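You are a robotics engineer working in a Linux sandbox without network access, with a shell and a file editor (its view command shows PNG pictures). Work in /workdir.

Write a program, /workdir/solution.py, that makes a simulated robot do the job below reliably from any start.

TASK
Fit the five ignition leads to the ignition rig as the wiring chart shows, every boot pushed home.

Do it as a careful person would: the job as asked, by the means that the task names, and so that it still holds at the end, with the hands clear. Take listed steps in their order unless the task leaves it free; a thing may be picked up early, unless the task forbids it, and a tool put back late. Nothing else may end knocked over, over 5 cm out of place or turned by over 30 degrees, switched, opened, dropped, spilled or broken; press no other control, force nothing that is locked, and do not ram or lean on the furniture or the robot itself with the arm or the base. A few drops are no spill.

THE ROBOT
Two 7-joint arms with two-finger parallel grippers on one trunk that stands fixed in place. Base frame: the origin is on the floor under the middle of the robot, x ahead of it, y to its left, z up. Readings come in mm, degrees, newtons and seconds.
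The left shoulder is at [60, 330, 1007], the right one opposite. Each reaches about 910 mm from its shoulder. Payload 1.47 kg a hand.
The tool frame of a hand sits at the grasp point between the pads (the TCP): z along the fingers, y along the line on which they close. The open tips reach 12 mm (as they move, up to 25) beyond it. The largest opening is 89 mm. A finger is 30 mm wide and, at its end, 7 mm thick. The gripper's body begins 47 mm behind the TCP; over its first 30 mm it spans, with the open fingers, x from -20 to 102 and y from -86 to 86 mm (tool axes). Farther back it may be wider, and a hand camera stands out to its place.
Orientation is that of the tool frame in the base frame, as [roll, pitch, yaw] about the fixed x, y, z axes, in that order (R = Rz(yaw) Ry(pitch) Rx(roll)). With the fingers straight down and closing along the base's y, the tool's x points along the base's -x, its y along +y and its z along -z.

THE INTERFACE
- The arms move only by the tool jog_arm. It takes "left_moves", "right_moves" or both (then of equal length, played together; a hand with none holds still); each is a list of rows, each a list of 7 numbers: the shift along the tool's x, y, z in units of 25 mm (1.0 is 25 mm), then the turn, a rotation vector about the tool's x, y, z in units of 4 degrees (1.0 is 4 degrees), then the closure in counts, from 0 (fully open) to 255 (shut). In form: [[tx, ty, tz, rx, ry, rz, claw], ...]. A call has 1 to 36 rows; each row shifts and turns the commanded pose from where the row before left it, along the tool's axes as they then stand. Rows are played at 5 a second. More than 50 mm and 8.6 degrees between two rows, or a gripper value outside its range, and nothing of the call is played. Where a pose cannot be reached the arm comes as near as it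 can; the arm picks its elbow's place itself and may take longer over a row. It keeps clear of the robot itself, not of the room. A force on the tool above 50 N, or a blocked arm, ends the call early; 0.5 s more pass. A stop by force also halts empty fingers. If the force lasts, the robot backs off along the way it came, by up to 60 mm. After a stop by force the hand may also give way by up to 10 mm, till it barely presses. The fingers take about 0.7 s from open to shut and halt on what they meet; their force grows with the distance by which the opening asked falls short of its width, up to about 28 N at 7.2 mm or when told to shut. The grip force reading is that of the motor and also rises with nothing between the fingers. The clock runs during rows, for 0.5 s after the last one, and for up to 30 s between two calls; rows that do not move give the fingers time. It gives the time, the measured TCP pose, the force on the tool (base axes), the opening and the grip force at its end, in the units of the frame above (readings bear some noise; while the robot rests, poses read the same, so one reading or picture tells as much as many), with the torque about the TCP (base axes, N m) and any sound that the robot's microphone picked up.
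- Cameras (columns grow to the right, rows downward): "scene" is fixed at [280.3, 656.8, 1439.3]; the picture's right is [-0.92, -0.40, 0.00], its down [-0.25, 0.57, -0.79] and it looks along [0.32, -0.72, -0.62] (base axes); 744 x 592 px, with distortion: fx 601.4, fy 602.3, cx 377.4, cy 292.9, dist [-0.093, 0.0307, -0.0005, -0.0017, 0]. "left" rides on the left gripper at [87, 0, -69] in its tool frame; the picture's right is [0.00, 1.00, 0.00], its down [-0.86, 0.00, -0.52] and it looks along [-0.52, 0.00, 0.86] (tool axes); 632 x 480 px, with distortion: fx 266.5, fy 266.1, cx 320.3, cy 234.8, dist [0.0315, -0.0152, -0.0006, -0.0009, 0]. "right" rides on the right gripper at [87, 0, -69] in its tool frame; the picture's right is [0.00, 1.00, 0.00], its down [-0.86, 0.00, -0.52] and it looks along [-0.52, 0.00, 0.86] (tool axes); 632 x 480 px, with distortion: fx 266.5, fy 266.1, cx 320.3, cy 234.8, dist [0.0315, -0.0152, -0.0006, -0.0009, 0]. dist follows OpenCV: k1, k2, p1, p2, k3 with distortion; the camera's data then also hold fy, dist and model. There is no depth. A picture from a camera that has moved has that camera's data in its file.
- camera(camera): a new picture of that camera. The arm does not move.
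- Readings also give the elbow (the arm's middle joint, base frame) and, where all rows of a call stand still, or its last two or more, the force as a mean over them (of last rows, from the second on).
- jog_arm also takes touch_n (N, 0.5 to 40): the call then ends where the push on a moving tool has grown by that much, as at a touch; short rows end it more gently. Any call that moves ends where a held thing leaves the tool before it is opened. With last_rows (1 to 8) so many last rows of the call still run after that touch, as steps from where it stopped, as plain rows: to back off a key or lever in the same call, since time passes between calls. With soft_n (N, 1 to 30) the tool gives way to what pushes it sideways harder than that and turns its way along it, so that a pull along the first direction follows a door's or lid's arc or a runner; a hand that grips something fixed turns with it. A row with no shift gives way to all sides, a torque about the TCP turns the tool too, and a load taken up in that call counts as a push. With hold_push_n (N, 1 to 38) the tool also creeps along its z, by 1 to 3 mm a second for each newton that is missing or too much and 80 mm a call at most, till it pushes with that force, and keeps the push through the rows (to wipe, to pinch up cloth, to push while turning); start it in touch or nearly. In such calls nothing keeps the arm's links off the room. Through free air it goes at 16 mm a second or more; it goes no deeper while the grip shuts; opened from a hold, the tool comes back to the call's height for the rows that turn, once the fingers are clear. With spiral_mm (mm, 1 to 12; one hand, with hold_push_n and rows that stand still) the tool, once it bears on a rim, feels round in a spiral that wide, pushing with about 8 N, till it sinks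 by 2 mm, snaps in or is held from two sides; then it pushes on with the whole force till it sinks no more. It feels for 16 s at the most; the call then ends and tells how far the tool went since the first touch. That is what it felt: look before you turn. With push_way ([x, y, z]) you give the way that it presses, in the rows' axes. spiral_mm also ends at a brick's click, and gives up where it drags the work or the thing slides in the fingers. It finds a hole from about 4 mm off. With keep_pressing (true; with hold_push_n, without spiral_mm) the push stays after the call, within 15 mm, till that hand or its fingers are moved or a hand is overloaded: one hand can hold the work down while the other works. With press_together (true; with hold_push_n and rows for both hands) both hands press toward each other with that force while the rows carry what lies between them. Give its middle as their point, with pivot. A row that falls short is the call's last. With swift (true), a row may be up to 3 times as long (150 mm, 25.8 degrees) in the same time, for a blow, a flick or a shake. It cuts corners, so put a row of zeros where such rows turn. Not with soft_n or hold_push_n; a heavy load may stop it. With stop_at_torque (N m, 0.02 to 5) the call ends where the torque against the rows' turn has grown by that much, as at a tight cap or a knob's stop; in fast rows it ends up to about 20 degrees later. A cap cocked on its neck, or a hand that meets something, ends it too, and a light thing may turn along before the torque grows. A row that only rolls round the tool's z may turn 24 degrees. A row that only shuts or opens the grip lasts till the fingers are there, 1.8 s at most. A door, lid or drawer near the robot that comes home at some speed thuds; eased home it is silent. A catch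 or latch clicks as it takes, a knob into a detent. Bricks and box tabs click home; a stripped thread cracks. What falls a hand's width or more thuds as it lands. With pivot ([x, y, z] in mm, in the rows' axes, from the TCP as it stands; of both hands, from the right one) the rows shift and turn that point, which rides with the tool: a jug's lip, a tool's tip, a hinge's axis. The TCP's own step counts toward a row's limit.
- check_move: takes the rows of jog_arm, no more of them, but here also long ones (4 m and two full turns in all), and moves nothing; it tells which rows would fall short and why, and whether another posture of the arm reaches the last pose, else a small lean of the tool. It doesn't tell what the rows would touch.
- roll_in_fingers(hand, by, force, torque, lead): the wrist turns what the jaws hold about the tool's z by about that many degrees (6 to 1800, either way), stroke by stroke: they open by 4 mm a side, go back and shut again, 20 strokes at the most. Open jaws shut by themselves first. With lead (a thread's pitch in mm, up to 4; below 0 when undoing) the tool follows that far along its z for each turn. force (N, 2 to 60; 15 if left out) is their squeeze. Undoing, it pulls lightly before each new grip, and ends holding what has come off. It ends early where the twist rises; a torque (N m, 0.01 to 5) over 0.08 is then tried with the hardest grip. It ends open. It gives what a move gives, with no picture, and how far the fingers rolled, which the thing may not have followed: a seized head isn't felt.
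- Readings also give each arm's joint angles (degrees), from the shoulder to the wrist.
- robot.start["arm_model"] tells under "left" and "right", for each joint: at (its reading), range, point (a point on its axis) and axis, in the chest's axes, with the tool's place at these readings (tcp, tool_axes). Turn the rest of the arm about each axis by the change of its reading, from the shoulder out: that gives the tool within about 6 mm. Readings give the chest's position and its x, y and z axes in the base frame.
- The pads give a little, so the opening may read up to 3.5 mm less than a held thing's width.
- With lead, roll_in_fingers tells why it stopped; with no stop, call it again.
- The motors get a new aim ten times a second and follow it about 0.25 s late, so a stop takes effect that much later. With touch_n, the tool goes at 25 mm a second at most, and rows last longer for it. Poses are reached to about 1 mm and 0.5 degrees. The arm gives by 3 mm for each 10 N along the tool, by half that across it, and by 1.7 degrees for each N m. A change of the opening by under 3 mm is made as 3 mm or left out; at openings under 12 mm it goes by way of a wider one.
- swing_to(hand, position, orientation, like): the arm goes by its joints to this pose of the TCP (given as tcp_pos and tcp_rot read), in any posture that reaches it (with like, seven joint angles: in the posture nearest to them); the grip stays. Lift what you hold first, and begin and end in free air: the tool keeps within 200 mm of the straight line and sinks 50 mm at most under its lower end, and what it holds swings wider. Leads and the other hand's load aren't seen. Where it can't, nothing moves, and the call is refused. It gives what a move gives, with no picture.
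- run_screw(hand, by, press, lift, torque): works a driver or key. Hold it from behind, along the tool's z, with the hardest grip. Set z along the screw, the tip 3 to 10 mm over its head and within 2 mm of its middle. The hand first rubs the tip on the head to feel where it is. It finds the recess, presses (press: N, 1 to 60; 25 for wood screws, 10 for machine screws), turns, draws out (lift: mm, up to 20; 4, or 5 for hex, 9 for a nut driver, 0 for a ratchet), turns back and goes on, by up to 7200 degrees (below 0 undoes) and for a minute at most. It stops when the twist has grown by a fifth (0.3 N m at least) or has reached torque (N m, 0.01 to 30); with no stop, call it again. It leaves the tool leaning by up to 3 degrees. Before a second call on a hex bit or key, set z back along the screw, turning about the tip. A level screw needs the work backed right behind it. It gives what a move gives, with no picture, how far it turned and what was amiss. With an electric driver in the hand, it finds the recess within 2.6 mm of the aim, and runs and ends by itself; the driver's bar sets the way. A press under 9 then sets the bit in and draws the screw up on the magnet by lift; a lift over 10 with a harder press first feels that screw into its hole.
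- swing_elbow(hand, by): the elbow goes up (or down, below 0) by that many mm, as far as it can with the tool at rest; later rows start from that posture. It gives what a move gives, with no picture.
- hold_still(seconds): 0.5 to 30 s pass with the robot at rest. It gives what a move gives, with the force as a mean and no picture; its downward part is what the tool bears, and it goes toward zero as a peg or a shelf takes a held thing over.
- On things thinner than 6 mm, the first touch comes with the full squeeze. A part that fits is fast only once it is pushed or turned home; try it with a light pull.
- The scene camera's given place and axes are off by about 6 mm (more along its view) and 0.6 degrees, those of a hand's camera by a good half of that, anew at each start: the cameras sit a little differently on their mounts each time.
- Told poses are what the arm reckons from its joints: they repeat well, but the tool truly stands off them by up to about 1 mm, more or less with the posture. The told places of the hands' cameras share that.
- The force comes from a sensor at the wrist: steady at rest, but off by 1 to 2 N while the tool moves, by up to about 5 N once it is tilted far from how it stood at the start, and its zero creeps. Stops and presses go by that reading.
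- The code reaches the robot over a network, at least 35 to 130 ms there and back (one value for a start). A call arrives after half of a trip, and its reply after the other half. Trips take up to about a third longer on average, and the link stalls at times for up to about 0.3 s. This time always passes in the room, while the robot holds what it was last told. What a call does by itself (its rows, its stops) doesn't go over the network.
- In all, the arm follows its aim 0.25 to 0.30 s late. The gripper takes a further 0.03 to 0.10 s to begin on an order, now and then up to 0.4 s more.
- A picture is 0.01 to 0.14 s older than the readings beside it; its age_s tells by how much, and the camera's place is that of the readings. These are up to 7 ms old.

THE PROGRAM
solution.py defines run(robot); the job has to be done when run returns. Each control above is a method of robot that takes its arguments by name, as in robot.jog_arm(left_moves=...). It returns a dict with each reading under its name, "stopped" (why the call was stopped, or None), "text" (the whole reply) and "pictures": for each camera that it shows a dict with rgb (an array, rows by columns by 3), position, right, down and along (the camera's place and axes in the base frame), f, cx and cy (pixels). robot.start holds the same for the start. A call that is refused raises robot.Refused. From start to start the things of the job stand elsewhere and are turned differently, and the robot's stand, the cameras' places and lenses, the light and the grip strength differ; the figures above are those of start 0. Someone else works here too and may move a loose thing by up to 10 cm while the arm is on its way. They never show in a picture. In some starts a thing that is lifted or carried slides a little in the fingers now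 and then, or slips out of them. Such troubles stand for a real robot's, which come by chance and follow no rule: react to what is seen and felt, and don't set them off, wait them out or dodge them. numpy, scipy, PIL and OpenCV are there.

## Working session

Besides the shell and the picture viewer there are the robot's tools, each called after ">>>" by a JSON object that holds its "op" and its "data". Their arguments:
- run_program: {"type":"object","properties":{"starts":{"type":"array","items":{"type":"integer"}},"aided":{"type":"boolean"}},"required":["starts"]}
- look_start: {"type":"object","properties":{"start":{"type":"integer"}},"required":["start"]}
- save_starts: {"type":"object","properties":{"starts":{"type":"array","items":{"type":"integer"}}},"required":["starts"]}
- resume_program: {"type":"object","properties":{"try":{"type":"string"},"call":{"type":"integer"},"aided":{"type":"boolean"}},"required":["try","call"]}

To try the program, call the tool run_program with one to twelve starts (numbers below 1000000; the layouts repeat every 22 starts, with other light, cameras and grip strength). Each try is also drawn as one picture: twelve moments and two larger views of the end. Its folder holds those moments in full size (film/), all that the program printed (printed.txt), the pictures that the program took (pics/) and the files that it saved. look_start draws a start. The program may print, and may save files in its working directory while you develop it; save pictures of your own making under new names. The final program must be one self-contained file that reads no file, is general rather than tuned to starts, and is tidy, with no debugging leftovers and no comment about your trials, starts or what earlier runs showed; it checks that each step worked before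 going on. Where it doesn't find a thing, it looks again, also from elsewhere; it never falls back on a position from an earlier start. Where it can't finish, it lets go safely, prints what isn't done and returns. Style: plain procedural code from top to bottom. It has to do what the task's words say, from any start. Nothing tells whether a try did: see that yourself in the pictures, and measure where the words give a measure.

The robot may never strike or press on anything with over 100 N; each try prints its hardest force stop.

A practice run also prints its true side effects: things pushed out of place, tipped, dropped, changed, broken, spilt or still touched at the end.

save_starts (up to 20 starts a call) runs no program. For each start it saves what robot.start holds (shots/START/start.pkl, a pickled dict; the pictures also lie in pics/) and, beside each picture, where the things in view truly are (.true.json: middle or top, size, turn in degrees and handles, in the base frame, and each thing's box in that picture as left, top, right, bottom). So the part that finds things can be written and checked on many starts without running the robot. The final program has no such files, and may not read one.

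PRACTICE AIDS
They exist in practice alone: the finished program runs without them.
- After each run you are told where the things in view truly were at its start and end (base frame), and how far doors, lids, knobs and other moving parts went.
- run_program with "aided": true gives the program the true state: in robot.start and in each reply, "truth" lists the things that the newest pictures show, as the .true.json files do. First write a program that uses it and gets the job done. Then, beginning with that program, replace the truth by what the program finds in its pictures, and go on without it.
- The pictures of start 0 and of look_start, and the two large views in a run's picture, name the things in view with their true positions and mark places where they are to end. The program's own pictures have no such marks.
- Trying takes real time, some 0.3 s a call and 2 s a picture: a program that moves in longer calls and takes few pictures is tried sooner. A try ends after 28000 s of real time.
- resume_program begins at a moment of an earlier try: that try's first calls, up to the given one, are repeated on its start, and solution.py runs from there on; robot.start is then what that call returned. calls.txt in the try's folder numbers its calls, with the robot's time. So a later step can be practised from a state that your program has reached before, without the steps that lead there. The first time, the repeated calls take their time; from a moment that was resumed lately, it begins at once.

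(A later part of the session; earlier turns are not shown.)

View /workdir/v/m1.png

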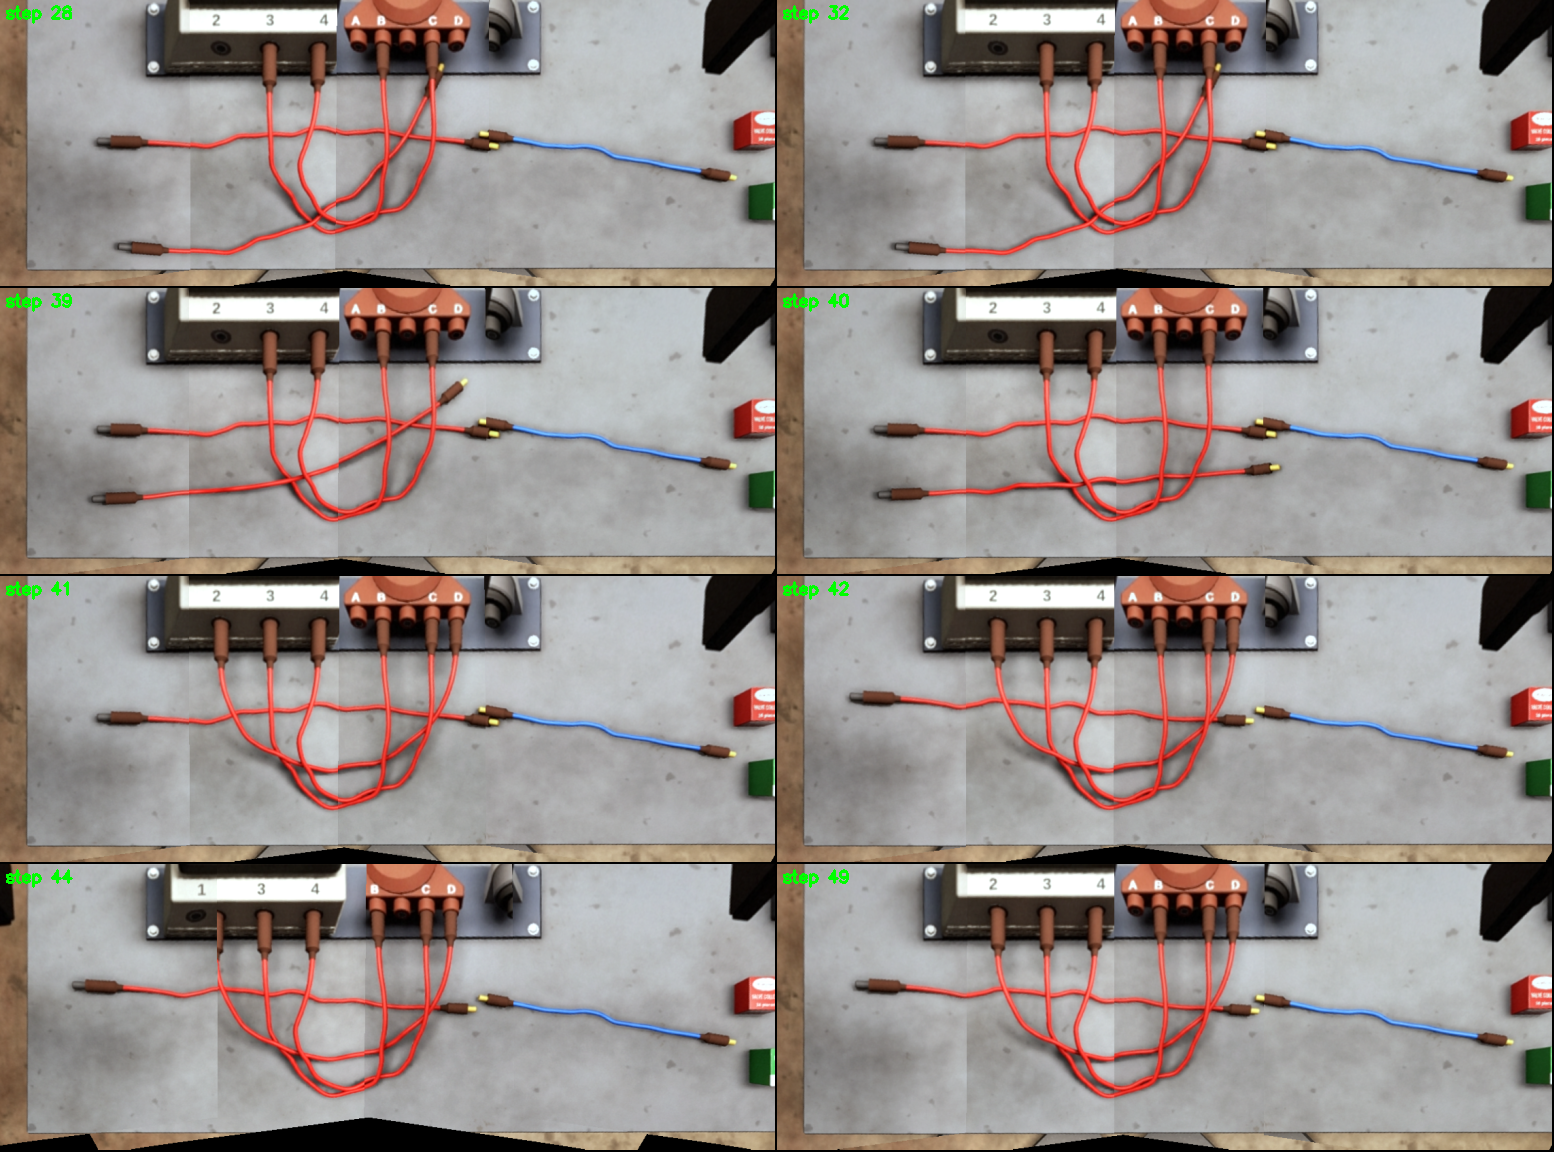

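```bash
cd /workdir && grep -B8 -A4 "SETBACK" runs/017_start78/log.txt | cut -c1-260
```

```text
   TAUT 461.3 470.6 True
  #136 226.8 fit_red L [-235.4  393.7   65. ] [90.1  0.1  0.4] F [-0.5  0.1 -0.3] w 11.5 J [ -60   -9   45  142    8   44 -111] R [-181.9  -66.3   63.3] [-70.9  -2.9  -0.1] F [ 0.1 -0.4 -0.3] w 14.7 J [ -9  23  46 114 -18  50 -62]  
  #137 230.0 fit_red R [-78.8  29.2  62.4] [-0.1 -0.2  0.2] F [ 0.  -0.2 -0.3] w 14.7 J [   9   54   47   69  -38   72 -125] L [-133.3  362.3   62.6] [45.3  0.  -0.2] F [-0.5 -0.2  0. ] w 11.5 J [ -56   15   49  123  -16   48 -132]  
  #138 231.3 line_up R [-42.9  28.4  63.1] [0.3 0.2 3.8] F [ 0.4 -0.2 -0.2] w 14.7 J [  10   58   46   60  -37   72 -130]  
  #139 234.5 line_up R [-43.2  29.3  17.3] [-0.3 -0.1  4.1] F [ 0.1 -0.1 -0.3] w 14.7 J [  10   61   45   63  -38   67 -129]  
  #140 pic 34 right ['line_up', 'insert']
   INHAND [-0.1 -0.4 -2.7] 0.2
   HELD before right assumed [-9.8 -0.  16.6] -2.738166639999967 true-assumed [-0.3  0.6 -0.7] yaw 97.0 tilt 93
SETBACK socket B is out of reach with this grip
  #141 235.5 carry_to L [-133.1  362.6   62.6] [45.4 -0.  -0.2] F [-0.6  0.1 -0.1] w 11.5 J [ -56   15   49  123  -16   48 -132]  
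  #142 238.0 carry_to L [-160.3  333.2   62.1] [75.   0.2  0. ] F [-0.3  0.3  0. ] w 11.5 J [ -52    8   48  130   -8   45 -104]  
  #143 242.4 carry_to L [-153.1  358.7  -13.1] [74.9 -0.2 -0.2] F [-0.5  0.3  0. ] w 11.5 J [-48  21  39 130 -22  36 -97]  
  #144 244.2 lay_down L [-153.3  358.8  -31.3] [74.9 -0.3 -0.2] F [-0.3 -0.2  0.5] w 11.5 J [-46  24  37 130 -25  34 -95]  
--
  #261 460.6 aim_at_boot L [-222.6  282.9   83.7] [ 66.   -7.9 -25.9] F [-0.8 -0.4 -0.5] w 88.4 J [ -62  -30   56  153   68   48 -172]  
  #262 pic 55 left ['aim_at_boot', 'pick']
  #263 464.0 hover L [-158.2  265.5   29. ] [65.9 -0.1 -0.2] F [-0.6 -0.4 -0.2] w 88.4 J [-105  -31  106  129   41   50 -140]  
  #264 pic 56 left ['hover', 'aim_at_boot']
   TRUTH quality 0.73 9.0 est [-155.1  275.2  -49.3] 66.0 -1.5 err(along,across,z) [ 0.8 -0.5  0.4] yaw -24.0 tilt 90
   GRASP left 9.0 along -11.0 turn 0.0 lean 0.0 roll -7.0 depth 5.5
  #265 467.7 close_on L [-164.7  267.1   -3.3] [66.1 -0.1 -7.1] F [-0.5 -0.3 -0.2] w 25.2 J [-108  -28  112  136   52   37 -149]  
  #266 470.7 close_on L [-162.2  265.9  -26.2] [66.  -0.1 -7. ] F [-0.4 -0.3  0.4] w 25.2 J [-113  -31  118  135   56   35 -152] row 11 (left hand): the force on the tool changed by as much as was asked; the  
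SETBACK a finger came down on something
  #267 472.1 withdraw L [-166.   267.3    1.4] [66.  -0.1 -7. ] F [-0.6 -0.3  0. ] w 25.2 J [-106  -28  110  136   50   37 -148]  
  #268 473.7 withdraw L [-165.8  267.3   60.5] [66.1 -0.1 -7.1] F [-0.5 -0.2 -0.3] w 25.2 J [ -91  -24   92  135   40   44 -140]  
  #269 476.3 withdraw L [-132.9  400.4  161.2] [21.6 -6.3 -1. ] F [-0.5 -0.6  0.1] w 88.8 J [-174   -9  160  106    5   71 -175]  ['left hand out of reach, approached as far as the arm can: row 9 (row 9: joint 1, 7 at its end (1 is at the shoulder); short by 1
  #270 479.2 swing L [-124.5  440.5  190.5] [ 8.2 -8.1  0. ] F [-0.4 -0.7  0.1] w 88.8 J [ -65   22   58   95  -18   82 -175]  
--
  #437 768.1 push_home R [-22.8  57.8  17.1] [-0.9  2.3  8.1] F [ 0.9  2.3 -2.5] w 14.7 J [  12   66   48   55  -42   66 -129]  
      unloaded [ 1.5  2.4 -2. ]
   INSERT A 0.0 0.0 [ 0.1  0.4 -1.1] [ 0.9  2.3 -2.5]
  #438 769.3 set_opening R [-22.   57.8  19.1] [-1.3  2.7  8.1] F [0.4 0.8 0.7] w 19.1 J [  12   66   48   55  -42   66 -128]  
  #439 770.7 withdraw R [-23.4  53.9  46.4] [-1.3  2.7  8.1] F [-0.1 -0.1  0. ] w 19.5 J [  11   64   48   56  -41   68 -128]  
  #440 773.4 withdraw R [-124.4 -240.7  190.3] [-7.9 -7.9 -0. ] F [-0.4  0.1  0.1] w 88.4 J [ -44   24   69   98  -18   80 -144]  
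  #441 775.4 swing R [-124.1 -240.1  191.1] [-7.8 -7.9  0. ] F [-0.1 -0.2 -0.3] w 88.4 J [   7   11    6   98    2   78 -159]  
  #442 777.5 line_up L [-74.8 339.9  63.4] [11.9  0.2  0.8] F [-0.1  0.1  0.3] w 11.5 J [-175  -20  170  110    3   50 -175]  ['left hand out of reach, approached as far as the arm can: row 7 (row 7: joint 1, 7 at its end (1 is at the shoulder); short by 5.0 m
SETBACK an arm fell short of its goal
  #443 778.3 carry_to L [-74.9 339.5  63.4] [11.9  0.2  0.8] F [-0.2  0.4  0.1] w 11.5 J [-175  -20  170  110    3   50 -175]  
  #444 783.2 carry_to L [-140.4  414.9   61.8] [75.  -0.1  0.1] F [-0.4 -1.3 -0.6] w 11.5 J [-147  -16  131  122   16   49 -132]  
  #445 787.4 carry_to L [-132.9  440.6  -13.7] [75.   0.2 -0.2] F [-0.2 -1.6  0.1] w 11.5 J [-155  -29  137  121   30   41 -143]  
  #446 789.2 lay_down L [-132.9  440.6  -30.7] [75.1  0.1 -0.2] F [-0.7 -1.9  0.4] w 11.5 J [-156  -32  139  120   33   39 -145]  
```

```bash
cd /workdir && ls && wc -l src/* && cat build.sh && cat src/a_head.py src/b_geom.py
```

```text
__pycache__
build.sh
dev
old
pics
runs
shots
solution.py
src
src_v1
src_v2
src_v2b
start0
v
   69 src/a_head.py
  124 src/b_geom.py
   90 src/c_rig.py
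   36 src/d_chart.py
  218 src/e_leads.py
  114 src/f_move.py
   66 src/g_setup.py
  215 src/h_plan.py
  269 src/i_hands.py
  184 src/j_run.py
   71 src/z_dev.py
 1456 total
#!/bin/bash
cd /workdir
if [ "$1" = final ]; then
  cat src/[a-y]_*.py | grep -v '#DEV' | sed 's/  #FINAL//' > solution.py
else
  cat src/[a-y]_*.py src/z_dev.py $2 | grep -v '#FINAL' > solution.py
fi
python -m py_compile solution.py && wc -l solution.py
"""Fit the five ignition leads to the ignition rig as its wiring chart shows.

Lengths are in mm and angles in degrees. A pose is a pair (place, axes). Unless said otherwise, all is in the
rig's frame: its origin is the mouth of the distributor's middle tower, x points into the rig, y left and z up.
"""
import contextlib
import itertools
from collections import Counter
from types import SimpleNamespace

import cv2
import numpy as np
from scipy.optimize import least_squares, linear_sum_assignment, minimize
from scipy.spatial.transform import Rotation

AHEAD, LEFT, UP = np.eye(3)

# The robot.
HANDS = ("left", "right")
SIDE = {"left": 1.0, "right": -1.0}
CAMERA_MOUNT = np.array([87.0, 0.0, -69.0])
CAMERA_AXIS = np.array([-0.518, 0.0, 0.855])
FULL_OPENING = 88.8
FINGER_LENGTH, FINGER_THICKNESS, RIB_START = 25.0, 7.0, 11.0
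SHOULDER = np.array([60.0, 330.0, 1007.0])
EASY_JOINTS = [0.0, 15.0, 0.0, 100.0, 0.0, 80.0, -165.0]
WRIST_BEHIND, WRIST_OFFSET, WRIST_REACH = 247.0, 76.0, 649.0

# The rig: where the sockets lie along its front, and how far the bench is below them.
SOCKETS = {"1": 325.0, "2": 265.0, "3": 205.0, "4": 145.0, "A": 60.0, "B": 30.0,
           "middle": 0.0, "C": -30.0, "D": -60.0, "coil": -140.0}
RED_SOCKETS = set("1234ABCD")
CAP_CENTRE = np.array([54.0, 0.0, 20.0])
BENCH = -59.2
CHART_CENTRE, CHART_LEAN = np.array([260.0, 100.0, 75.0]), 22.0
RIG_BOXES = [([0, -180, -60], [140, 385, -52]), ([0, 115, -60], [140, 355, 26]), ([20, 115, -60], [140, 355, 54]),
             ([0, -72, -60], [140, 72, 28]), ([0, -170, -60], [140, -110, 31])]
FIRST_GUESS = np.array([640.0, -65.0, 798.0])
CARRY_HEIGHT = 45.0
FRONT_EDGE = -290.0
AIMS = [(0.0, 0.0), (0.0, 1.8), (0.0, -1.8), (1.6, 0.9), (-1.6, 0.9), (1.6, -0.9), (-1.6, -0.9), (0.0, 3.8), (0.0, -3.8)]

# The leads: the radii of a boot and its terminal, how much too high it is best aimed, and where its parts lie along it.
LONG = SimpleNamespace(radius=9.0, terminal=4.8, sag=0.8, tip=33.0, front=13.5, rear=-29.0, tail=-41.5, grip=-11.0)
SHORT = SimpleNamespace(radius=8.0, terminal=3.4, sag=0.0, tip=22.5, front=10.0, rear=-19.0, tail=-31.0, grip=-10.0)
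CABLE = SimpleNamespace(radius=3.5, grip=0.0)
CABLE_LENGTH = {"red": 470.0, "blue": 279.0}
SPAN = {"red": 538.0, "blue": 337.0}

# Colours, against the bench's grey: hue, its tolerance and the least saturation.
COLOURS = {"brown": (35.0, 17.0, 0.28), "brass": (85.0, 27.0, 0.3), "red": (3.0, 15.0, 0.5), "blue": (222.0, 25.0, 0.35)}
BROWN, BRASS, RED, BLUE = range(4)
CHANNEL, SHINE = {"red": RED, "blue": BLUE}, {"red": 4, "blue": 5}

# The map of the bench has cells of 1 mm.
MAP_X, MAP_Y = np.arange(-310.0, 110.0), np.arange(-540.0, 600.0)
MAP_HEIGHT = BENCH + 7.0
PATH_STEP = 4.0

# When to give up: after so many steps in all, or so many setbacks in a row.
MOST_STEPS, MOST_SETBACKS = 50, 12


class Setback(Exception):
    """A step did not work, but another try may."""


class Stuck(Exception):
    """The job cannot be carried on."""


# ---------------------------------------------------------------- geometry

def length(v):
    return np.linalg.norm(v, axis=-1)


def unit(v):
    return v / np.maximum(length(v), 1e-9)[..., None]


def wrap(angle):
    return (angle + 180.0) % 360.0 - 180.0


def ramp(value, low, high):
    return np.clip((value - low) / (high - low), 0.0, 1.0)


def grid(xs, ys, zs):
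    return np.stack(np.meshgrid(xs, ys, zs, indexing="ij"), -1).squeeze()


def direction(heading, pitch=0.0):
    h, p = np.broadcast_arrays(np.radians(heading), np.radians(pitch))
    return np.stack([np.cos(h) * np.cos(p), np.sin(h) * np.cos(p), np.sin(p)], -1)


def heading_of(v):
    return np.degrees(np.arctan2(v[..., 1], v[..., 0]))


def turn_about_z(angle):
    return Rotation.from_euler("z", angle, degrees=True).as_matrix()


def tool_axes(heading, lean=0.0, roll=0.0):
    """Fingers down with the camera behind them, leaned forward and rolled to the right about the heading."""
    return Rotation.from_euler("ZXY", [heading, roll, -lean], degrees=True).as_matrix() @ np.diag([-1.0, 1.0, -1.0])


def tool_angles(hand, axes):
    """Heading, lean and roll of these axes, with the heading in the range that this hand's wrist can turn through."""
    heading, roll, lean = Rotation.from_matrix(axes @ np.diag([-1.0, 1.0, -1.0])).as_euler("ZXY", degrees=True)
    return np.array([160.0 * SIDE[hand] + wrap(heading - 160.0 * SIDE[hand]), -lean, roll])


def angle_between(axes, other):
    return float(np.degrees(Rotation.from_matrix(axes.T @ other).magnitude()))


def compose(frame, pose):
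    """A pose that is given in a frame, as seen from outside that frame."""
    return frame[0] + frame[1] @ pose[0], frame[1] @ pose[1]


def relative(frame, pose):
    """A pose as seen from a frame."""
    return frame[1].T @ (pose[0] - frame[0]), frame[1].T @ pose[1]


def shifted(pose, shift):
    return pose[0] + shift, pose[1]


def mouth(socket):
    return SOCKETS[socket] * LEFT


# ---------------------------------------------------------------- pictures

def view_of(picture, error, rig):
    """A picture with its camera's pose in the rig's frame, corrected by the camera's mounting error."""
    told = np.asarray(picture["position"]), np.stack([picture["right"], picture["down"], picture["along"]], 1)
    place, axes = relative(rig, compose(told, (error[:3], Rotation.from_rotvec(error[3:], degrees=True).as_matrix())))
    return SimpleNamespace(rgb=picture["rgb"], place=place, axes=axes, focal=np.array([picture["f"], picture["fy"]]),
                           centre=np.array([picture["cx"], picture["cy"]]), dist=np.asarray(picture["dist"], float))


def project(view, points):
    """Pixels of points; those behind or far beside the camera land outside the picture."""
    q = (points - view.place) @ view.axes
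    depth = np.maximum(q[..., 2], 1.0)
    x, y = np.clip(q[..., 0] / depth, -1.6, 1.6), np.clip(q[..., 1] / depth, -1.3, 1.3)
    k1, k2, p1, p2, _ = view.dist
    r2 = x * x + y * y
    gain = 1 + k1 * r2 + k2 * r2 * r2
    u = x * gain + 2 * p1 * x * y + p2 * (r2 + 2 * x * x)
    v = y * gain + p1 * (r2 + 2 * y * y) + 2 * p2 * x * y
    return np.stack([u, v], -1) * view.focal + view.centre


def in_picture(view, points, margin=0.0):
    pixels = project(view, points)
    return np.all((pixels >= margin) & (pixels <= np.array(view.rgb.shape[1::-1]) - 1 - margin), -1)


def sample(image, pixels):
    """Values of an image at a two-dimensional array of pixels."""
    return cv2.remap(image, pixels.astype(np.float32), None, cv2.INTER_LINEAR)


def blurred(image, sigma):
    return cv2.GaussianBlur(image.astype(np.float32), (0, 0), sigma)


def bench_colour(view):
    """The colour of the bench's grey top in this picture."""
    points = grid(np.arange(-270.0, 0.0, 4.0), np.arange(-460.0, 520.0, 4.0), [BENCH])
    colours = sample(view.rgb, project(view, points)).reshape(-1, 3).astype(np.float32)
    colours = colours[colours.min(1) > np.maximum(40.0, 0.7 * colours.max(1))]
    return np.median(colours, 0) if len(colours) > 30 else np.full(3, 160.0, np.float32)


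def colour_shares(rgb, grey):
    """How far each pixel shows each of the COLOURS, and the shine along the top of a red or blue cable, from 0 to 1."""
    red, green, blue = np.moveaxis(np.log(blurred(rgb, 0.6) / grey + 0.03), -1, 0)
    hue, saturation = np.degrees(np.arctan2(green - blue, red - green)), np.hypot(green - blue, red - green)
    shares = [ramp(tolerance - np.abs(wrap(hue - middle)), -4.0, 4.0) * ramp(saturation, least - 0.15, least + 0.15)
              for middle, tolerance, least in COLOURS.values()]
    for lit in (rgb[..., 0] * ramp(shares[RED], 0.3, 0.8), rgb[..., 2] * ramp(shares[BLUE], 0.3, 0.8)):
        shares.append(ramp(lit / np.maximum(cv2.dilate(lit, np.ones((9, 9))), 40.0), 0.7, 0.97))
    return np.dstack(shares).astype(np.float32)
```

```bash
cd /workdir && cat src/h_plan.py
```

```text
# ---------------------------------------------------------------- choosing how to hold

def hand_for(colour, side):
    """The left hand serves the cylinder head; the right one the distributor and the coil."""
    return side if colour == "red" else "right"


def reach_to_spare(job, hand, pose):
    """How much farther the arm could go at this pose, without stretching too far or crossing to the other arm's side."""
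    place, axes = pose
    wrist = job.rig[0] + (place - WRIST_BEHIND * axes[:, 2]) @ job.rig[1].T - SHOULDER * [1.0, SIDE[hand], 1.0]
    along = wrist @ job.rig[1] @ axes[:, 2]
    return np.minimum(WRIST_REACH - np.hypot(along, np.sqrt(length(wrist) ** 2 - along ** 2) - WRIST_OFFSET),
                      100.0 + SIDE[hand] * (place[..., 1] - 110.0))


def gripper_points(opening):
    """Points on the gripper's outline in the tool's frame: fingers and their links, camera and motor."""
    levels = np.arange(-60.0, 26.0, 5.0)
    widths = opening / 2 + np.interp(levels, [-53, -43, -35, -25, -10, 5, 25], [53, 49, 35, 28, 15, 8, 7])
    parts = [grid(np.linspace(-1, 1, 5) * (15.0 if z > -15 else 20.0), [-width, width], [z]) for z, width in zip(levels, widths)]
    parts += [grid(np.linspace(20, 102, 7), np.linspace(-30, 30, 5), [-47.0]), grid([-50.0], np.linspace(-35, 35, 6), [-70.0, -110.0])]
    return np.vstack([part.reshape(-1, 3) for part in parts])


def clearance(pose, opening, sockets):
    """How far the gripper stays from the rig and from boots that sit in these sockets."""
    boxes = RIG_BOXES + [(mouth(socket) + [-45, -8, -60], mouth(socket) + [0, 8, 7]) for socket in sockets]
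    points = pose[0] + gripper_points(opening) @ pose[1].T
    return min(length(np.maximum(np.maximum(low - points, points - high), 0.0)).min() for low, high in boxes)


def under_loops(points, sockets):
    """How deep points lie under the loops of cable that hang from these sockets; below 0 a hand can work there freely."""
    ys, (x, y, _) = [SOCKETS[socket] for socket in sockets], np.moveaxis(points, -1, 0)
    return np.minimum(y - min(ys, default=np.inf) + 45.0, max(ys, default=0.0) + 55.0 - y) - 0.8 * np.maximum(-120.0 - x, 0.0)


def draw_path(image, points, value, thickness):
    cv2.polylines(image, [np.stack(cells_of(points)[::-1], -1).astype(np.int32)], False, value, thickness)


def height_map(job, shares, boots):
    """How high things stand above the bench in each cell of its map. Cable among the loops may hang high up."""
    cable = np.where(under_loops(grid(MAP_X, MAP_Y, [BENCH]), job.seated) > 20.0, 30.0, 2.0 * CABLE.radius)
    heights = np.maximum(cable * (shares[..., RED] + shares[..., BLUE] > 0.5), 16.0 * (cv2.blur(shares[..., BROWN], (3, 3)) > 0.6))
    for boot in boots:
        draw_path(heights, point_on(boot, np.array([[boot.kind.front], [boot.kind.tip - 5.0]])), 13.0, 9)
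    return heights


def grasp_on(hand, part, along, lean, roll, heights):
    """A grasp on a boot or a piece of cable, as deep as the bench and the things beside the part allow.

    Its depth is how far the fingertips pass the part's axis; its offset is the part's centre in the tool's frame.
    The hand is turned half round if its wrist cannot point the way that the part does.
    """
    turn = 180.0 * (abs(wrap(part.heading - (135.0 if part.kind == CABLE else 78.0) * SIDE[hand])) > 90.0)
    axes = tool_axes(part.heading + turn, lean + (-part.pitch if turn else part.pitch), roll)
    point, opening = point_on(part, along), 2 * part.kind.radius + 7.0
    depth = 6.5
    for sign, (spread, widths, rise) in itertools.product((-1.0, 1.0), ((15.0, [1.5, 4.0, 6.5], 0.0), (10.0, [10.0, 14.0, 18.0], RIB_START))):
        corners = grid(np.linspace(-spread, spread, 16), sign * (opening / 2 + np.array(widths)), [-rise]).reshape(-1, 3) @ axes.T + point
        room = np.sort(corners[:, 2] - BENCH - heights[cells_of(corners)])
        depth = min(depth, (room[2] - 1.2) / -axes[2, 2])
    place = point - axes[:, 2] * (FINGER_LENGTH - depth)
    return SimpleNamespace(hand=hand, part=part, along=along, turn=turn, lean=lean, roll=roll, opening=opening, depth=depth,
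                           pose=(place, axes), offset=(part.centre - place) @ axes, socket=None)


def pose_holding(grasp, centre, heading, roll=0.0):
    """The tool pose that puts the held part level at this place."""
    axes = tool_axes(heading + grasp.turn, grasp.lean, roll)
    return centre - axes @ grasp.offset, axes


def home_pose(job, grasp, socket):
    """The most upright tool pose with the held boot home in this socket; None if the arm cannot get there."""
    for roll in np.arange(0.0, 25.0, 4.0):
        pose = pose_holding(grasp, mouth(socket) - grasp.part.kind.front * AHEAD, 0.0, -SIDE[grasp.hand] * roll)
        if reach_to_spare(job, grasp.hand, pose) > 20.0 and clearance(pose, grasp.opening - 4.0, job.seated - {socket}) > 0.5:
            return pose
    return None


def best_grasp(job, hand, part, heights, socket=None):
    """The best way for a hand to take a part, or None. Given a socket, it has to serve for pushing the boot in there."""
    if socket:
        options, least = itertools.product([0.0, -4.0], [0.0, 5.0, 10.0, -15.0], [0.0, -7.0, 7.0, -14.0, 14.0]), 2.0
    elif part.kind == CABLE:
        options, least = [(0.0, 0.0, 0.0)], 2.0
    else:
        options, least = itertools.product([0.0, -8.0, 9.0, 18.0], [0.0, 10.0, -15.0], [0.0, -7.0, 7.0, -14.0, 14.0, -21.0, 21.0, -28.0, 28.0]), -1.5
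    grasps = []
    for shift, lean, roll in options:
        grasps.append(grasp_on(hand, part, part.kind.grip + shift, lean, roll, heights))
        grasps[-1].cost = (abs(shift) + 1.5 * abs(lean) + 0.5 * abs(roll)) / 20.0 + max(5.5 - grasps[-1].depth, 0.0) / 4.0
    for grasp in sorted(grasps, key=lambda grasp: grasp.cost):
        if (grasp.depth > least and reach_to_spare(job, hand, grasp.pose) > 15.0
                and clearance(grasp.pose, grasp.opening, job.seated) > 3.0 and (not socket or home_pose(job, grasp, socket))):
            return grasp
    return None


def failures_at(job, part):
    return sum(length(part.centre[:2] - place[:2]) < 12.0 for place in job.failures)


def fitting_grasps(job, lead, sockets):
    """Grasps, by side, on those of a lead's boots that can go straight from where they lie into their sockets."""
    grasps = {side: best_grasp(job, hand_for(lead.colour, side), boot, job.heights, sockets[side])
              for side, boot in lead.ends.items() if not failures_at(job, boot)}
    return {side: grasp for side, grasp in grasps.items() if grasp}


# ---------------------------------------------------------------- choosing where to move a lead that lies badly

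def awkwardness(job, hand, centres, headings, heights, loops):
    """How badly a boot would lie for this hand at each of these places, with loops hanging from these sockets; 0 is best."""
    x, y, _ = np.moveaxis(centres, -1, 0)
    bounds = (ramp(x, -95.0, -45.0) * ramp(y, -260.0, -215.0) * ramp(-y, -450.0, -410.0) + ramp(x, -50.0, 20.0)
              + ramp(-x, 215.0, 265.0) + ramp(y, 465.0, 505.0) + ramp(-y, 455.0, 495.0)
              + 1.5 * ramp(under_loops(centres, loops), -20.0, 20.0) + 0.25 * ramp(under_loops(centres, "D2"), -20.0, 40.0)
              + ramp(-reach_to_spare(job, hand, (centres + 18.0 * UP, tool_axes(0.0))), -40.0, 40.0))
    alongs, crowded = np.arange(-35.0, 26.0, 5.0), np.minimum(heights, 16.0)
    return (4.0 * bounds + 1.5 * patch_mean(crowded, centres, headings, alongs, np.arange(-21.0, 22.0, 3.0))
            + patch_mean(crowded, centres, headings, alongs, np.arange(-36.0, 37.0, 3.0))
            + 0.4 * patch_mean(crowded, centres, headings, np.arange(-140.0, -35.0, 5.0), np.arange(-9.0, 10.0, 3.0)))


def piece_of_cable(colour, place, heading):
    return SimpleNamespace(kind=CABLE, colour=colour, centre=np.r_[place[:2], BENCH + CABLE.radius], heading=heading, pitch=0.0)


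def hold_near(job, lead, side):
    """The best grasp at or near one end of a lead, and how far it lies behind that end's boot; None if there is none."""
    hand, boot, path = hand_for(lead.colour, side), lead.ends.get(side), lead.path[::int(SIDE[side])]
    free = ((job.shares[..., CHANNEL[lead.colour]][cells_of(path)] > 0.5) & (path[:, 0] > FRONT_EDGE + 15.0)
            & (under_loops(path, job.seated) < 0.0))
    parts = [(boot, 0.0)] if boot else []
    parts += [(piece_of_cable(lead.colour, path[index], heading_of(path[index - 3] - path[index + 3])), 36.0 + index * PATH_STEP)
              for index in range(5, int(0.6 * len(path)), 2) if free[index]]
    holds = []
    for part, behind in parts:
        grasp = best_grasp(job, hand, part, job.heights)
        if grasp:
            grasp.cost += behind / 70.0 + 2.0 * failures_at(job, part)
            holds.append((grasp, behind))
    return min(holds, key=lambda hold: hold[0].cost, default=None)


def hold_at_edge(job, hand, colour, leads):
    """A grasp on a cable that runs over the bench's front edge and is not one of these leads; None if there is none."""
    crossings = grid([FRONT_EDGE], np.arange(-420.0, 500.0), [BENCH])
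    for lead in leads:
        crossings = crossings[distances(crossings, lead.path) > 12.0]
    headings = SIDE[hand] * np.arange(116.0, 225.0, 4.0)
    seen = np.array([patch_mean(job.shares[..., CHANNEL[colour]], crossings, np.full(len(crossings), heading),
                                np.arange(-44.0, -3.0, 2.0), [-2.5, 0.0, 2.5]) for heading in headings])
    heading, crossing = np.unravel_index(seen.argmax(), seen.shape)
    log('   EDGE', round(seen.max(), 2), crossings[crossing], headings[heading])  #DEV
    pieces = [piece_of_cable(colour, crossings[crossing] - back * direction(headings[heading]), headings[heading])
              for back in (24.0, 37.0, 11.0, 50.0) if seen.max() > 0.55]
    grasps = [best_grasp(job, hand, piece, job.heights) for piece in sorted(pieces, key=lambda piece: failures_at(job, piece))]
    return next(filter(None, grasps), None)


def best_shift_of(job, lead, bad_sides, loops, anchor=None):
    """The best way to drag a lead so that the boots on its bad sides come to lie well, and the others still do.

    One end is carried to a new place; the other follows if the cable is too short, unless it sits in the anchor socket.
    """
    others = job.heights.copy()
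    draw_path(others, lead.path, 0.0, 13)
    for boot in lead.ends.values():
        draw_path(others, point_on(boot, np.array([[boot.kind.tail], [boot.kind.tip]])), 0.0, 25)
    spots = grid(np.arange(-260.0, 1.0, 10.0), np.arange(-480.0, 491.0, 10.0), [BENCH]).reshape(-1, 3)
    best = SimpleNamespace(cost=np.inf)
    for side, far_side in (HANDS, HANDS[::-1]):
        hold = hold_near(job, lead, side) if side in lead.ends or not anchor else None
        if hold is None:
            continue
        (grasp, behind), path = hold, lead.path[::-int(SIDE[side])] * [1.0, 1.0, 0.0] + BENCH * UP
        far, near = (path[end] + 36.0 * unit(path[end] - path[inner]) for end, inner in ((0, 3), (-1, -4)))
        headings = heading_of(spots - path[len(path) // 3])
        places = spots - behind * direction(headings)
        costs = (grasp.cost + length(spots - near) / 250.0 + awkwardness(job, grasp.hand, spots, headings, others, loops)
                 + 100.0 * (reach_to_spare(job, grasp.hand, (places + 120.0 * UP, tool_axes(0.0))) < 15.0)
                 + 6.0 * (side in bad_sides) * (length(spots - near) < 25.0))
        if anchor:
            costs += 10.0 * ramp(length(spots - mouth(anchor)), SPAN[lead.colour] - 70.0, SPAN[lead.colour] - 20.0)
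        else:
            pull = length(spots - far) - SPAN[lead.colour]
            passed = path[np.clip(pull / 2 / PATH_STEP, 0, len(path) - 1).astype(int)]
            followed = spots + SPAN[lead.colour] * unit(passed - spots)
            after = awkwardness(job, hand_for(lead.colour, far_side), followed, heading_of(passed - spots), others, loops)
            stays = pull < (30.0 if far_side in bad_sides else 10.0)
            costs += np.where(stays, 12.0 * (far_side in bad_sides), 0.7 + np.minimum(after, 10.0))
            costs += 6.0 * ramp(length(near - far) - length(spots - far), 10.0, 160.0)
        index = costs.argmin()
        if costs[index] < best.cost:
            sideways = abs((places[index] - grasp.part.centre) @ direction(grasp.part.heading + 90.0))
            best = SimpleNamespace(cost=costs[index], grasp=grasp, place=places[index], heading=headings[index],
                                   height=BENCH + min(38.0 + 0.4 * sideways + 0.5 * behind, 130.0))
    return best


def spot_aside(job, grasp):
    """A free place for the held end of a lead, so far to the side that it does not spring out over the bench's edge."""
    side, anchors = SIDE[grasp.hand], job.seated & set(job.sockets.values()) - {grasp.socket}
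    y = SOCKETS[anchors.pop()] + side * 0.73 * SPAN[grasp.part.colour] if anchors else 125.0 + side * 260.0
    spots = grid(np.arange(-160.0, -109.0, 10.0), y + np.array([-15.0, 0.0, 15.0]), [BENCH]).reshape(-1, 3)
    return spots[awkwardness(job, grasp.hand, spots, np.full(len(spots), 75.0 * side), job.heights, job.seated).argmin()]
```

```bash
cd /workdir && cat src/j_run.py
```

```text
# ---------------------------------------------------------------- the job

def loose_leads(job, views):
    """The leads that have a boot lying on the bench."""
    job.shares = bench_map(views)
    boots = [boot for boot in find_boots(job.shares)
             if not (boot.centre[0] > -50.0 and abs(direction(boot.heading)[0]) > 0.85
                     and any(abs(boot.centre[1] - SOCKETS[socket]) < 35.0 for socket in job.seated))]
    job.heights = height_map(job, job.shares, boots)
    leads = pair_up(job.shares, boots)
    for lead in leads:
        lead.buried = buried_length(job.shares, lead, leads)
    return leads


def covered_sides(lead, loops):
    """The sides on which a lead's boot lies under these loops. The blue lead's left end may, as it can be drawn out."""
    return {side for side, boot in lead.ends.items()
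            if under_loops(boot.centre, loops) > 0.0 and (lead.colour, side) != ("blue", "left")}


def clearing_shift(job, lead, bad_sides, loops):
    if lead.colour == "blue":
        return best_shift_of(job, lead, {"left"}, RED_SOCKETS)
    return best_shift_of(job, lead, bad_sides, loops)


def red_choices(job, sockets, leads):
    """Things (cost, shift, grasps) that could be done next toward fitting a red lead, the topmost first.

    A lead is fitted once both its boots can be taken and its loop will cover no other boot; until then leads are shifted.
    """
    loops = job.seated | set(sockets.values())
    covered = [(lead, clearing_shift(job, lead, covered_sides(lead, loops), loops)) for lead in leads if covered_sides(lead, loops)]
    reds = [lead for lead in leads if lead.colour == "red"]
    for lead in leads:
        burden = min(lead.buried / 3.0, 4.0) - lead.path[:, 0].mean() / 100.0
        if lead.colour == "blue":
            if lead.path[-1, 1] > -350.0 and any(distances(points_of(lead), points_of(red)).min() < 14.0 for red in reds):
                shift = clearing_shift(job, lead, {"left"}, loops)
                yield burden - 0.7 + 0.15 * shift.cost + 0.5 * job.shifts, shift, None
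            continue
        grasps = fitting_grasps(job, lead, sockets)
        shifts = [shift for other, shift in covered if other is not lead]
        burden += len(shifts)
        if len(grasps) == 2:
            yield burden + 4.0 * len(shifts), None, grasps
        else:
            shifts = [best_shift_of(job, lead, set(HANDS) - set(grasps), loops)]
        for shift in shifts:
            yield burden + 0.15 * shift.cost + 0.5 * job.shifts, shift, None


def start_red(job, sockets, leads):
    choices = list(red_choices(job, sockets, leads))  #DEV
    for c in choices: log('   CHOICE', round(c[0], 1), *(['fit', c[2]['left'].part.centre[:2]] if c[2] else ['shift', round(c[1].cost, 1)] + ([c[1].grasp.part.centre[:2], c[1].place[:2]] if c[1].cost < np.inf else [])))  #DEV
    cost, shift, grasps = min(choices, key=lambda choice: choice[0], default=(np.inf, None, None))  #DEV
    cost, shift, grasps = min(red_choices(job, sockets, leads), key=lambda choice: choice[0], default=(np.inf, None, None))  #FINAL
    if cost == np.inf:
        raise Setback("no red lead can be taken")
    if grasps:
        fit_red(job, sockets, grasps)
    else:
        shift_lead(job, shift)


def start_blue(job, sockets, leads):
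    """Draw the blue lead out to the right of the red loops, and from there plug its left end into the distributor."""
    for lead in leads:
        grasp = fitting_grasps(job, lead, sockets).get("left")
        if grasp and under_loops(grasp.part.centre, job.seated) < (10.0 if job.shifts < 3 else np.inf):
            return fit_blue(job, sockets["left"], grasp, lead)
        shift = clearing_shift(job, lead, {"left"}, job.seated)
        if shift.cost < np.inf:
            return shift_lead(job, shift)
    raise Setback("the blue lead cannot be taken")


def finish_lead(job, colour, sockets, leads):
    """Fit the loose end of a lead whose other end is in. If that keeps failing, unplug the lead and lay it out afresh."""
    fixed, side = HANDS if sockets["left"] in job.seated else HANDS[::-1]
    hand, socket = hand_for(colour, side), sockets[side]
    job.tries[socket] += 1
    if job.tries[socket] > 8:
        log('   UNPLUG', sockets[fixed])  #DEV
        job.tries[socket] = 0
        return unplug(job, hand_for(colour, fixed), sockets[fixed], colour)
    for lead in leads:
        if [boot.kind for boot in lead.ends.values()] == [kind_for(socket)]:
            for grasp in fitting_grasps(job, lead, dict.fromkeys(HANDS, socket)).values():
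                return fit_red(job, sockets, {side: grasp}) if colour == "red" else fit_blue(job, socket, grasp, lead)
            shift = best_shift_of(job, lead, set(lead.ends), job.seated, anchor=sockets[fixed])
            if shift.cost < np.inf:
                return shift_lead(job, shift)
    grasp = hold_at_edge(job, hand, colour, [lead for lead in leads if len(lead.ends) == 2])
    if grasp is None:
        job.tries[socket] += 2
        raise Setback(f"the loose end for socket {socket} cannot be taken")
    log('   FETCH', grasp.part.centre, grasp.part.heading)  #DEV
    pick(job, grasp)
    carry_to(job, hand, np.array([-180.0, SOCKETS[sockets[fixed]] + 160.0 * SIDE[hand]]), 80.0 * SIDE[hand], BENCH + 115.0)


def check_sockets(job, views):
    """Forget boots that are not in their sockets after all. Gives how far those stand out that are not surely home."""
    outs = {socket: standing_out(views, socket) for socket in job.seated}
    log('   OUT', outs)  #DEV
    job.seated = {socket for socket, out in outs.items() if out is not None}
    job.snapped &= job.seated
    return {socket: max(outs[socket], 0.0) for socket in sorted(job.seated) if outs[socket] > 3.0 or socket not in job.snapped}


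def next_step(job, plan):
    """Look at everything and do the next thing that is needed. False if nothing is left to do."""
    views = survey(job)
    for socket, out in check_sockets(job, views).items():
        if job.pushes[socket] < 3:
            log('   REPUSH', socket, out)  #DEV
            job.pushes[socket] += 1
            hand = "left" if socket.isdigit() else "right"
            take_seated(job, hand, socket, "red" if socket in RED_SOCKETS else "blue", out)
            push_home(job, hand, socket)
            release(job, hand)
            if out < 1.5:
                job.snapped.add(socket)
            return True
    for colour, sockets in plan:
        fitted = len(job.seated & set(sockets.values()))
        if fitted < 2:
            job.sockets, leads = sockets, loose_leads(job, views)
            log('STEP', colour, *sockets.values(), fitted, 't', job.reading['t']); log_leads(job, leads)  #DEV
            if fitted:
                finish_lead(job, colour, sockets, [lead for lead in leads if lead.colour == colour])
            elif colour == "red":
                start_red(job, sockets, leads)
            else:
                start_blue(job, sockets, [lead for lead in leads if lead.colour == colour])
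            return True
    return False


def let_go(job):
    while job.held:
        with contextlib.suppress(Setback):
            put_away(job, min(job.held))


def fit_leads(job):
    """Work through the leads, the innermost loop first and the blue lead last."""
    wiring = sorted(read_chart(job), key=lambda pair: SOCKETS[pair[1]])
    plan = [("red", {"left": cylinder, "right": tower}) for tower, cylinder in wiring] + [("blue", {"left": "middle", "right": "coil"})]
    for _ in range(MOST_STEPS):
        try:
            if not next_step(job, plan):
                return
            job.setbacks = 0
        except (Setback, job.robot.Refused) as setback:
            log('SETBACK', setback)  #DEV
            print(f"Trying again, as {setback}.")
            let_go(job)
            job.setbacks += 1
            if job.setbacks >= MOST_SETBACKS:
                break
    raise Stuck("too many tries have failed")


def run(robot):
    job = SimpleNamespace(robot=robot, reading=robot.start, rig=(FIRST_GUESS, np.eye(3)), held={}, seated=set(), snapped=set(),
                          opening={hand: FULL_OPENING for hand in HANDS}, camera_error={hand: np.zeros(6) for hand in HANDS},
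                          shares=None, heights=None, sockets={}, failures=[], snaps=0, shifts=0, setbacks=0,
                          tries=Counter(), pushes=Counter())
    try:
        calibrate(job, find_rig(job))
        fit_leads(job)
    except (Stuck, robot.Refused) as trouble:
        print(f"Giving up: {trouble}.")
        with contextlib.suppress(robot.Refused):
            let_go(job)
            for hand in HANDS:
                withdraw(job, hand)
    missing = [socket for socket in SOCKETS if socket not in job.snapped]
    print(f"Not done: no boot is surely home in {', '.join(missing)}." if missing else "All five leads are fitted.")
```

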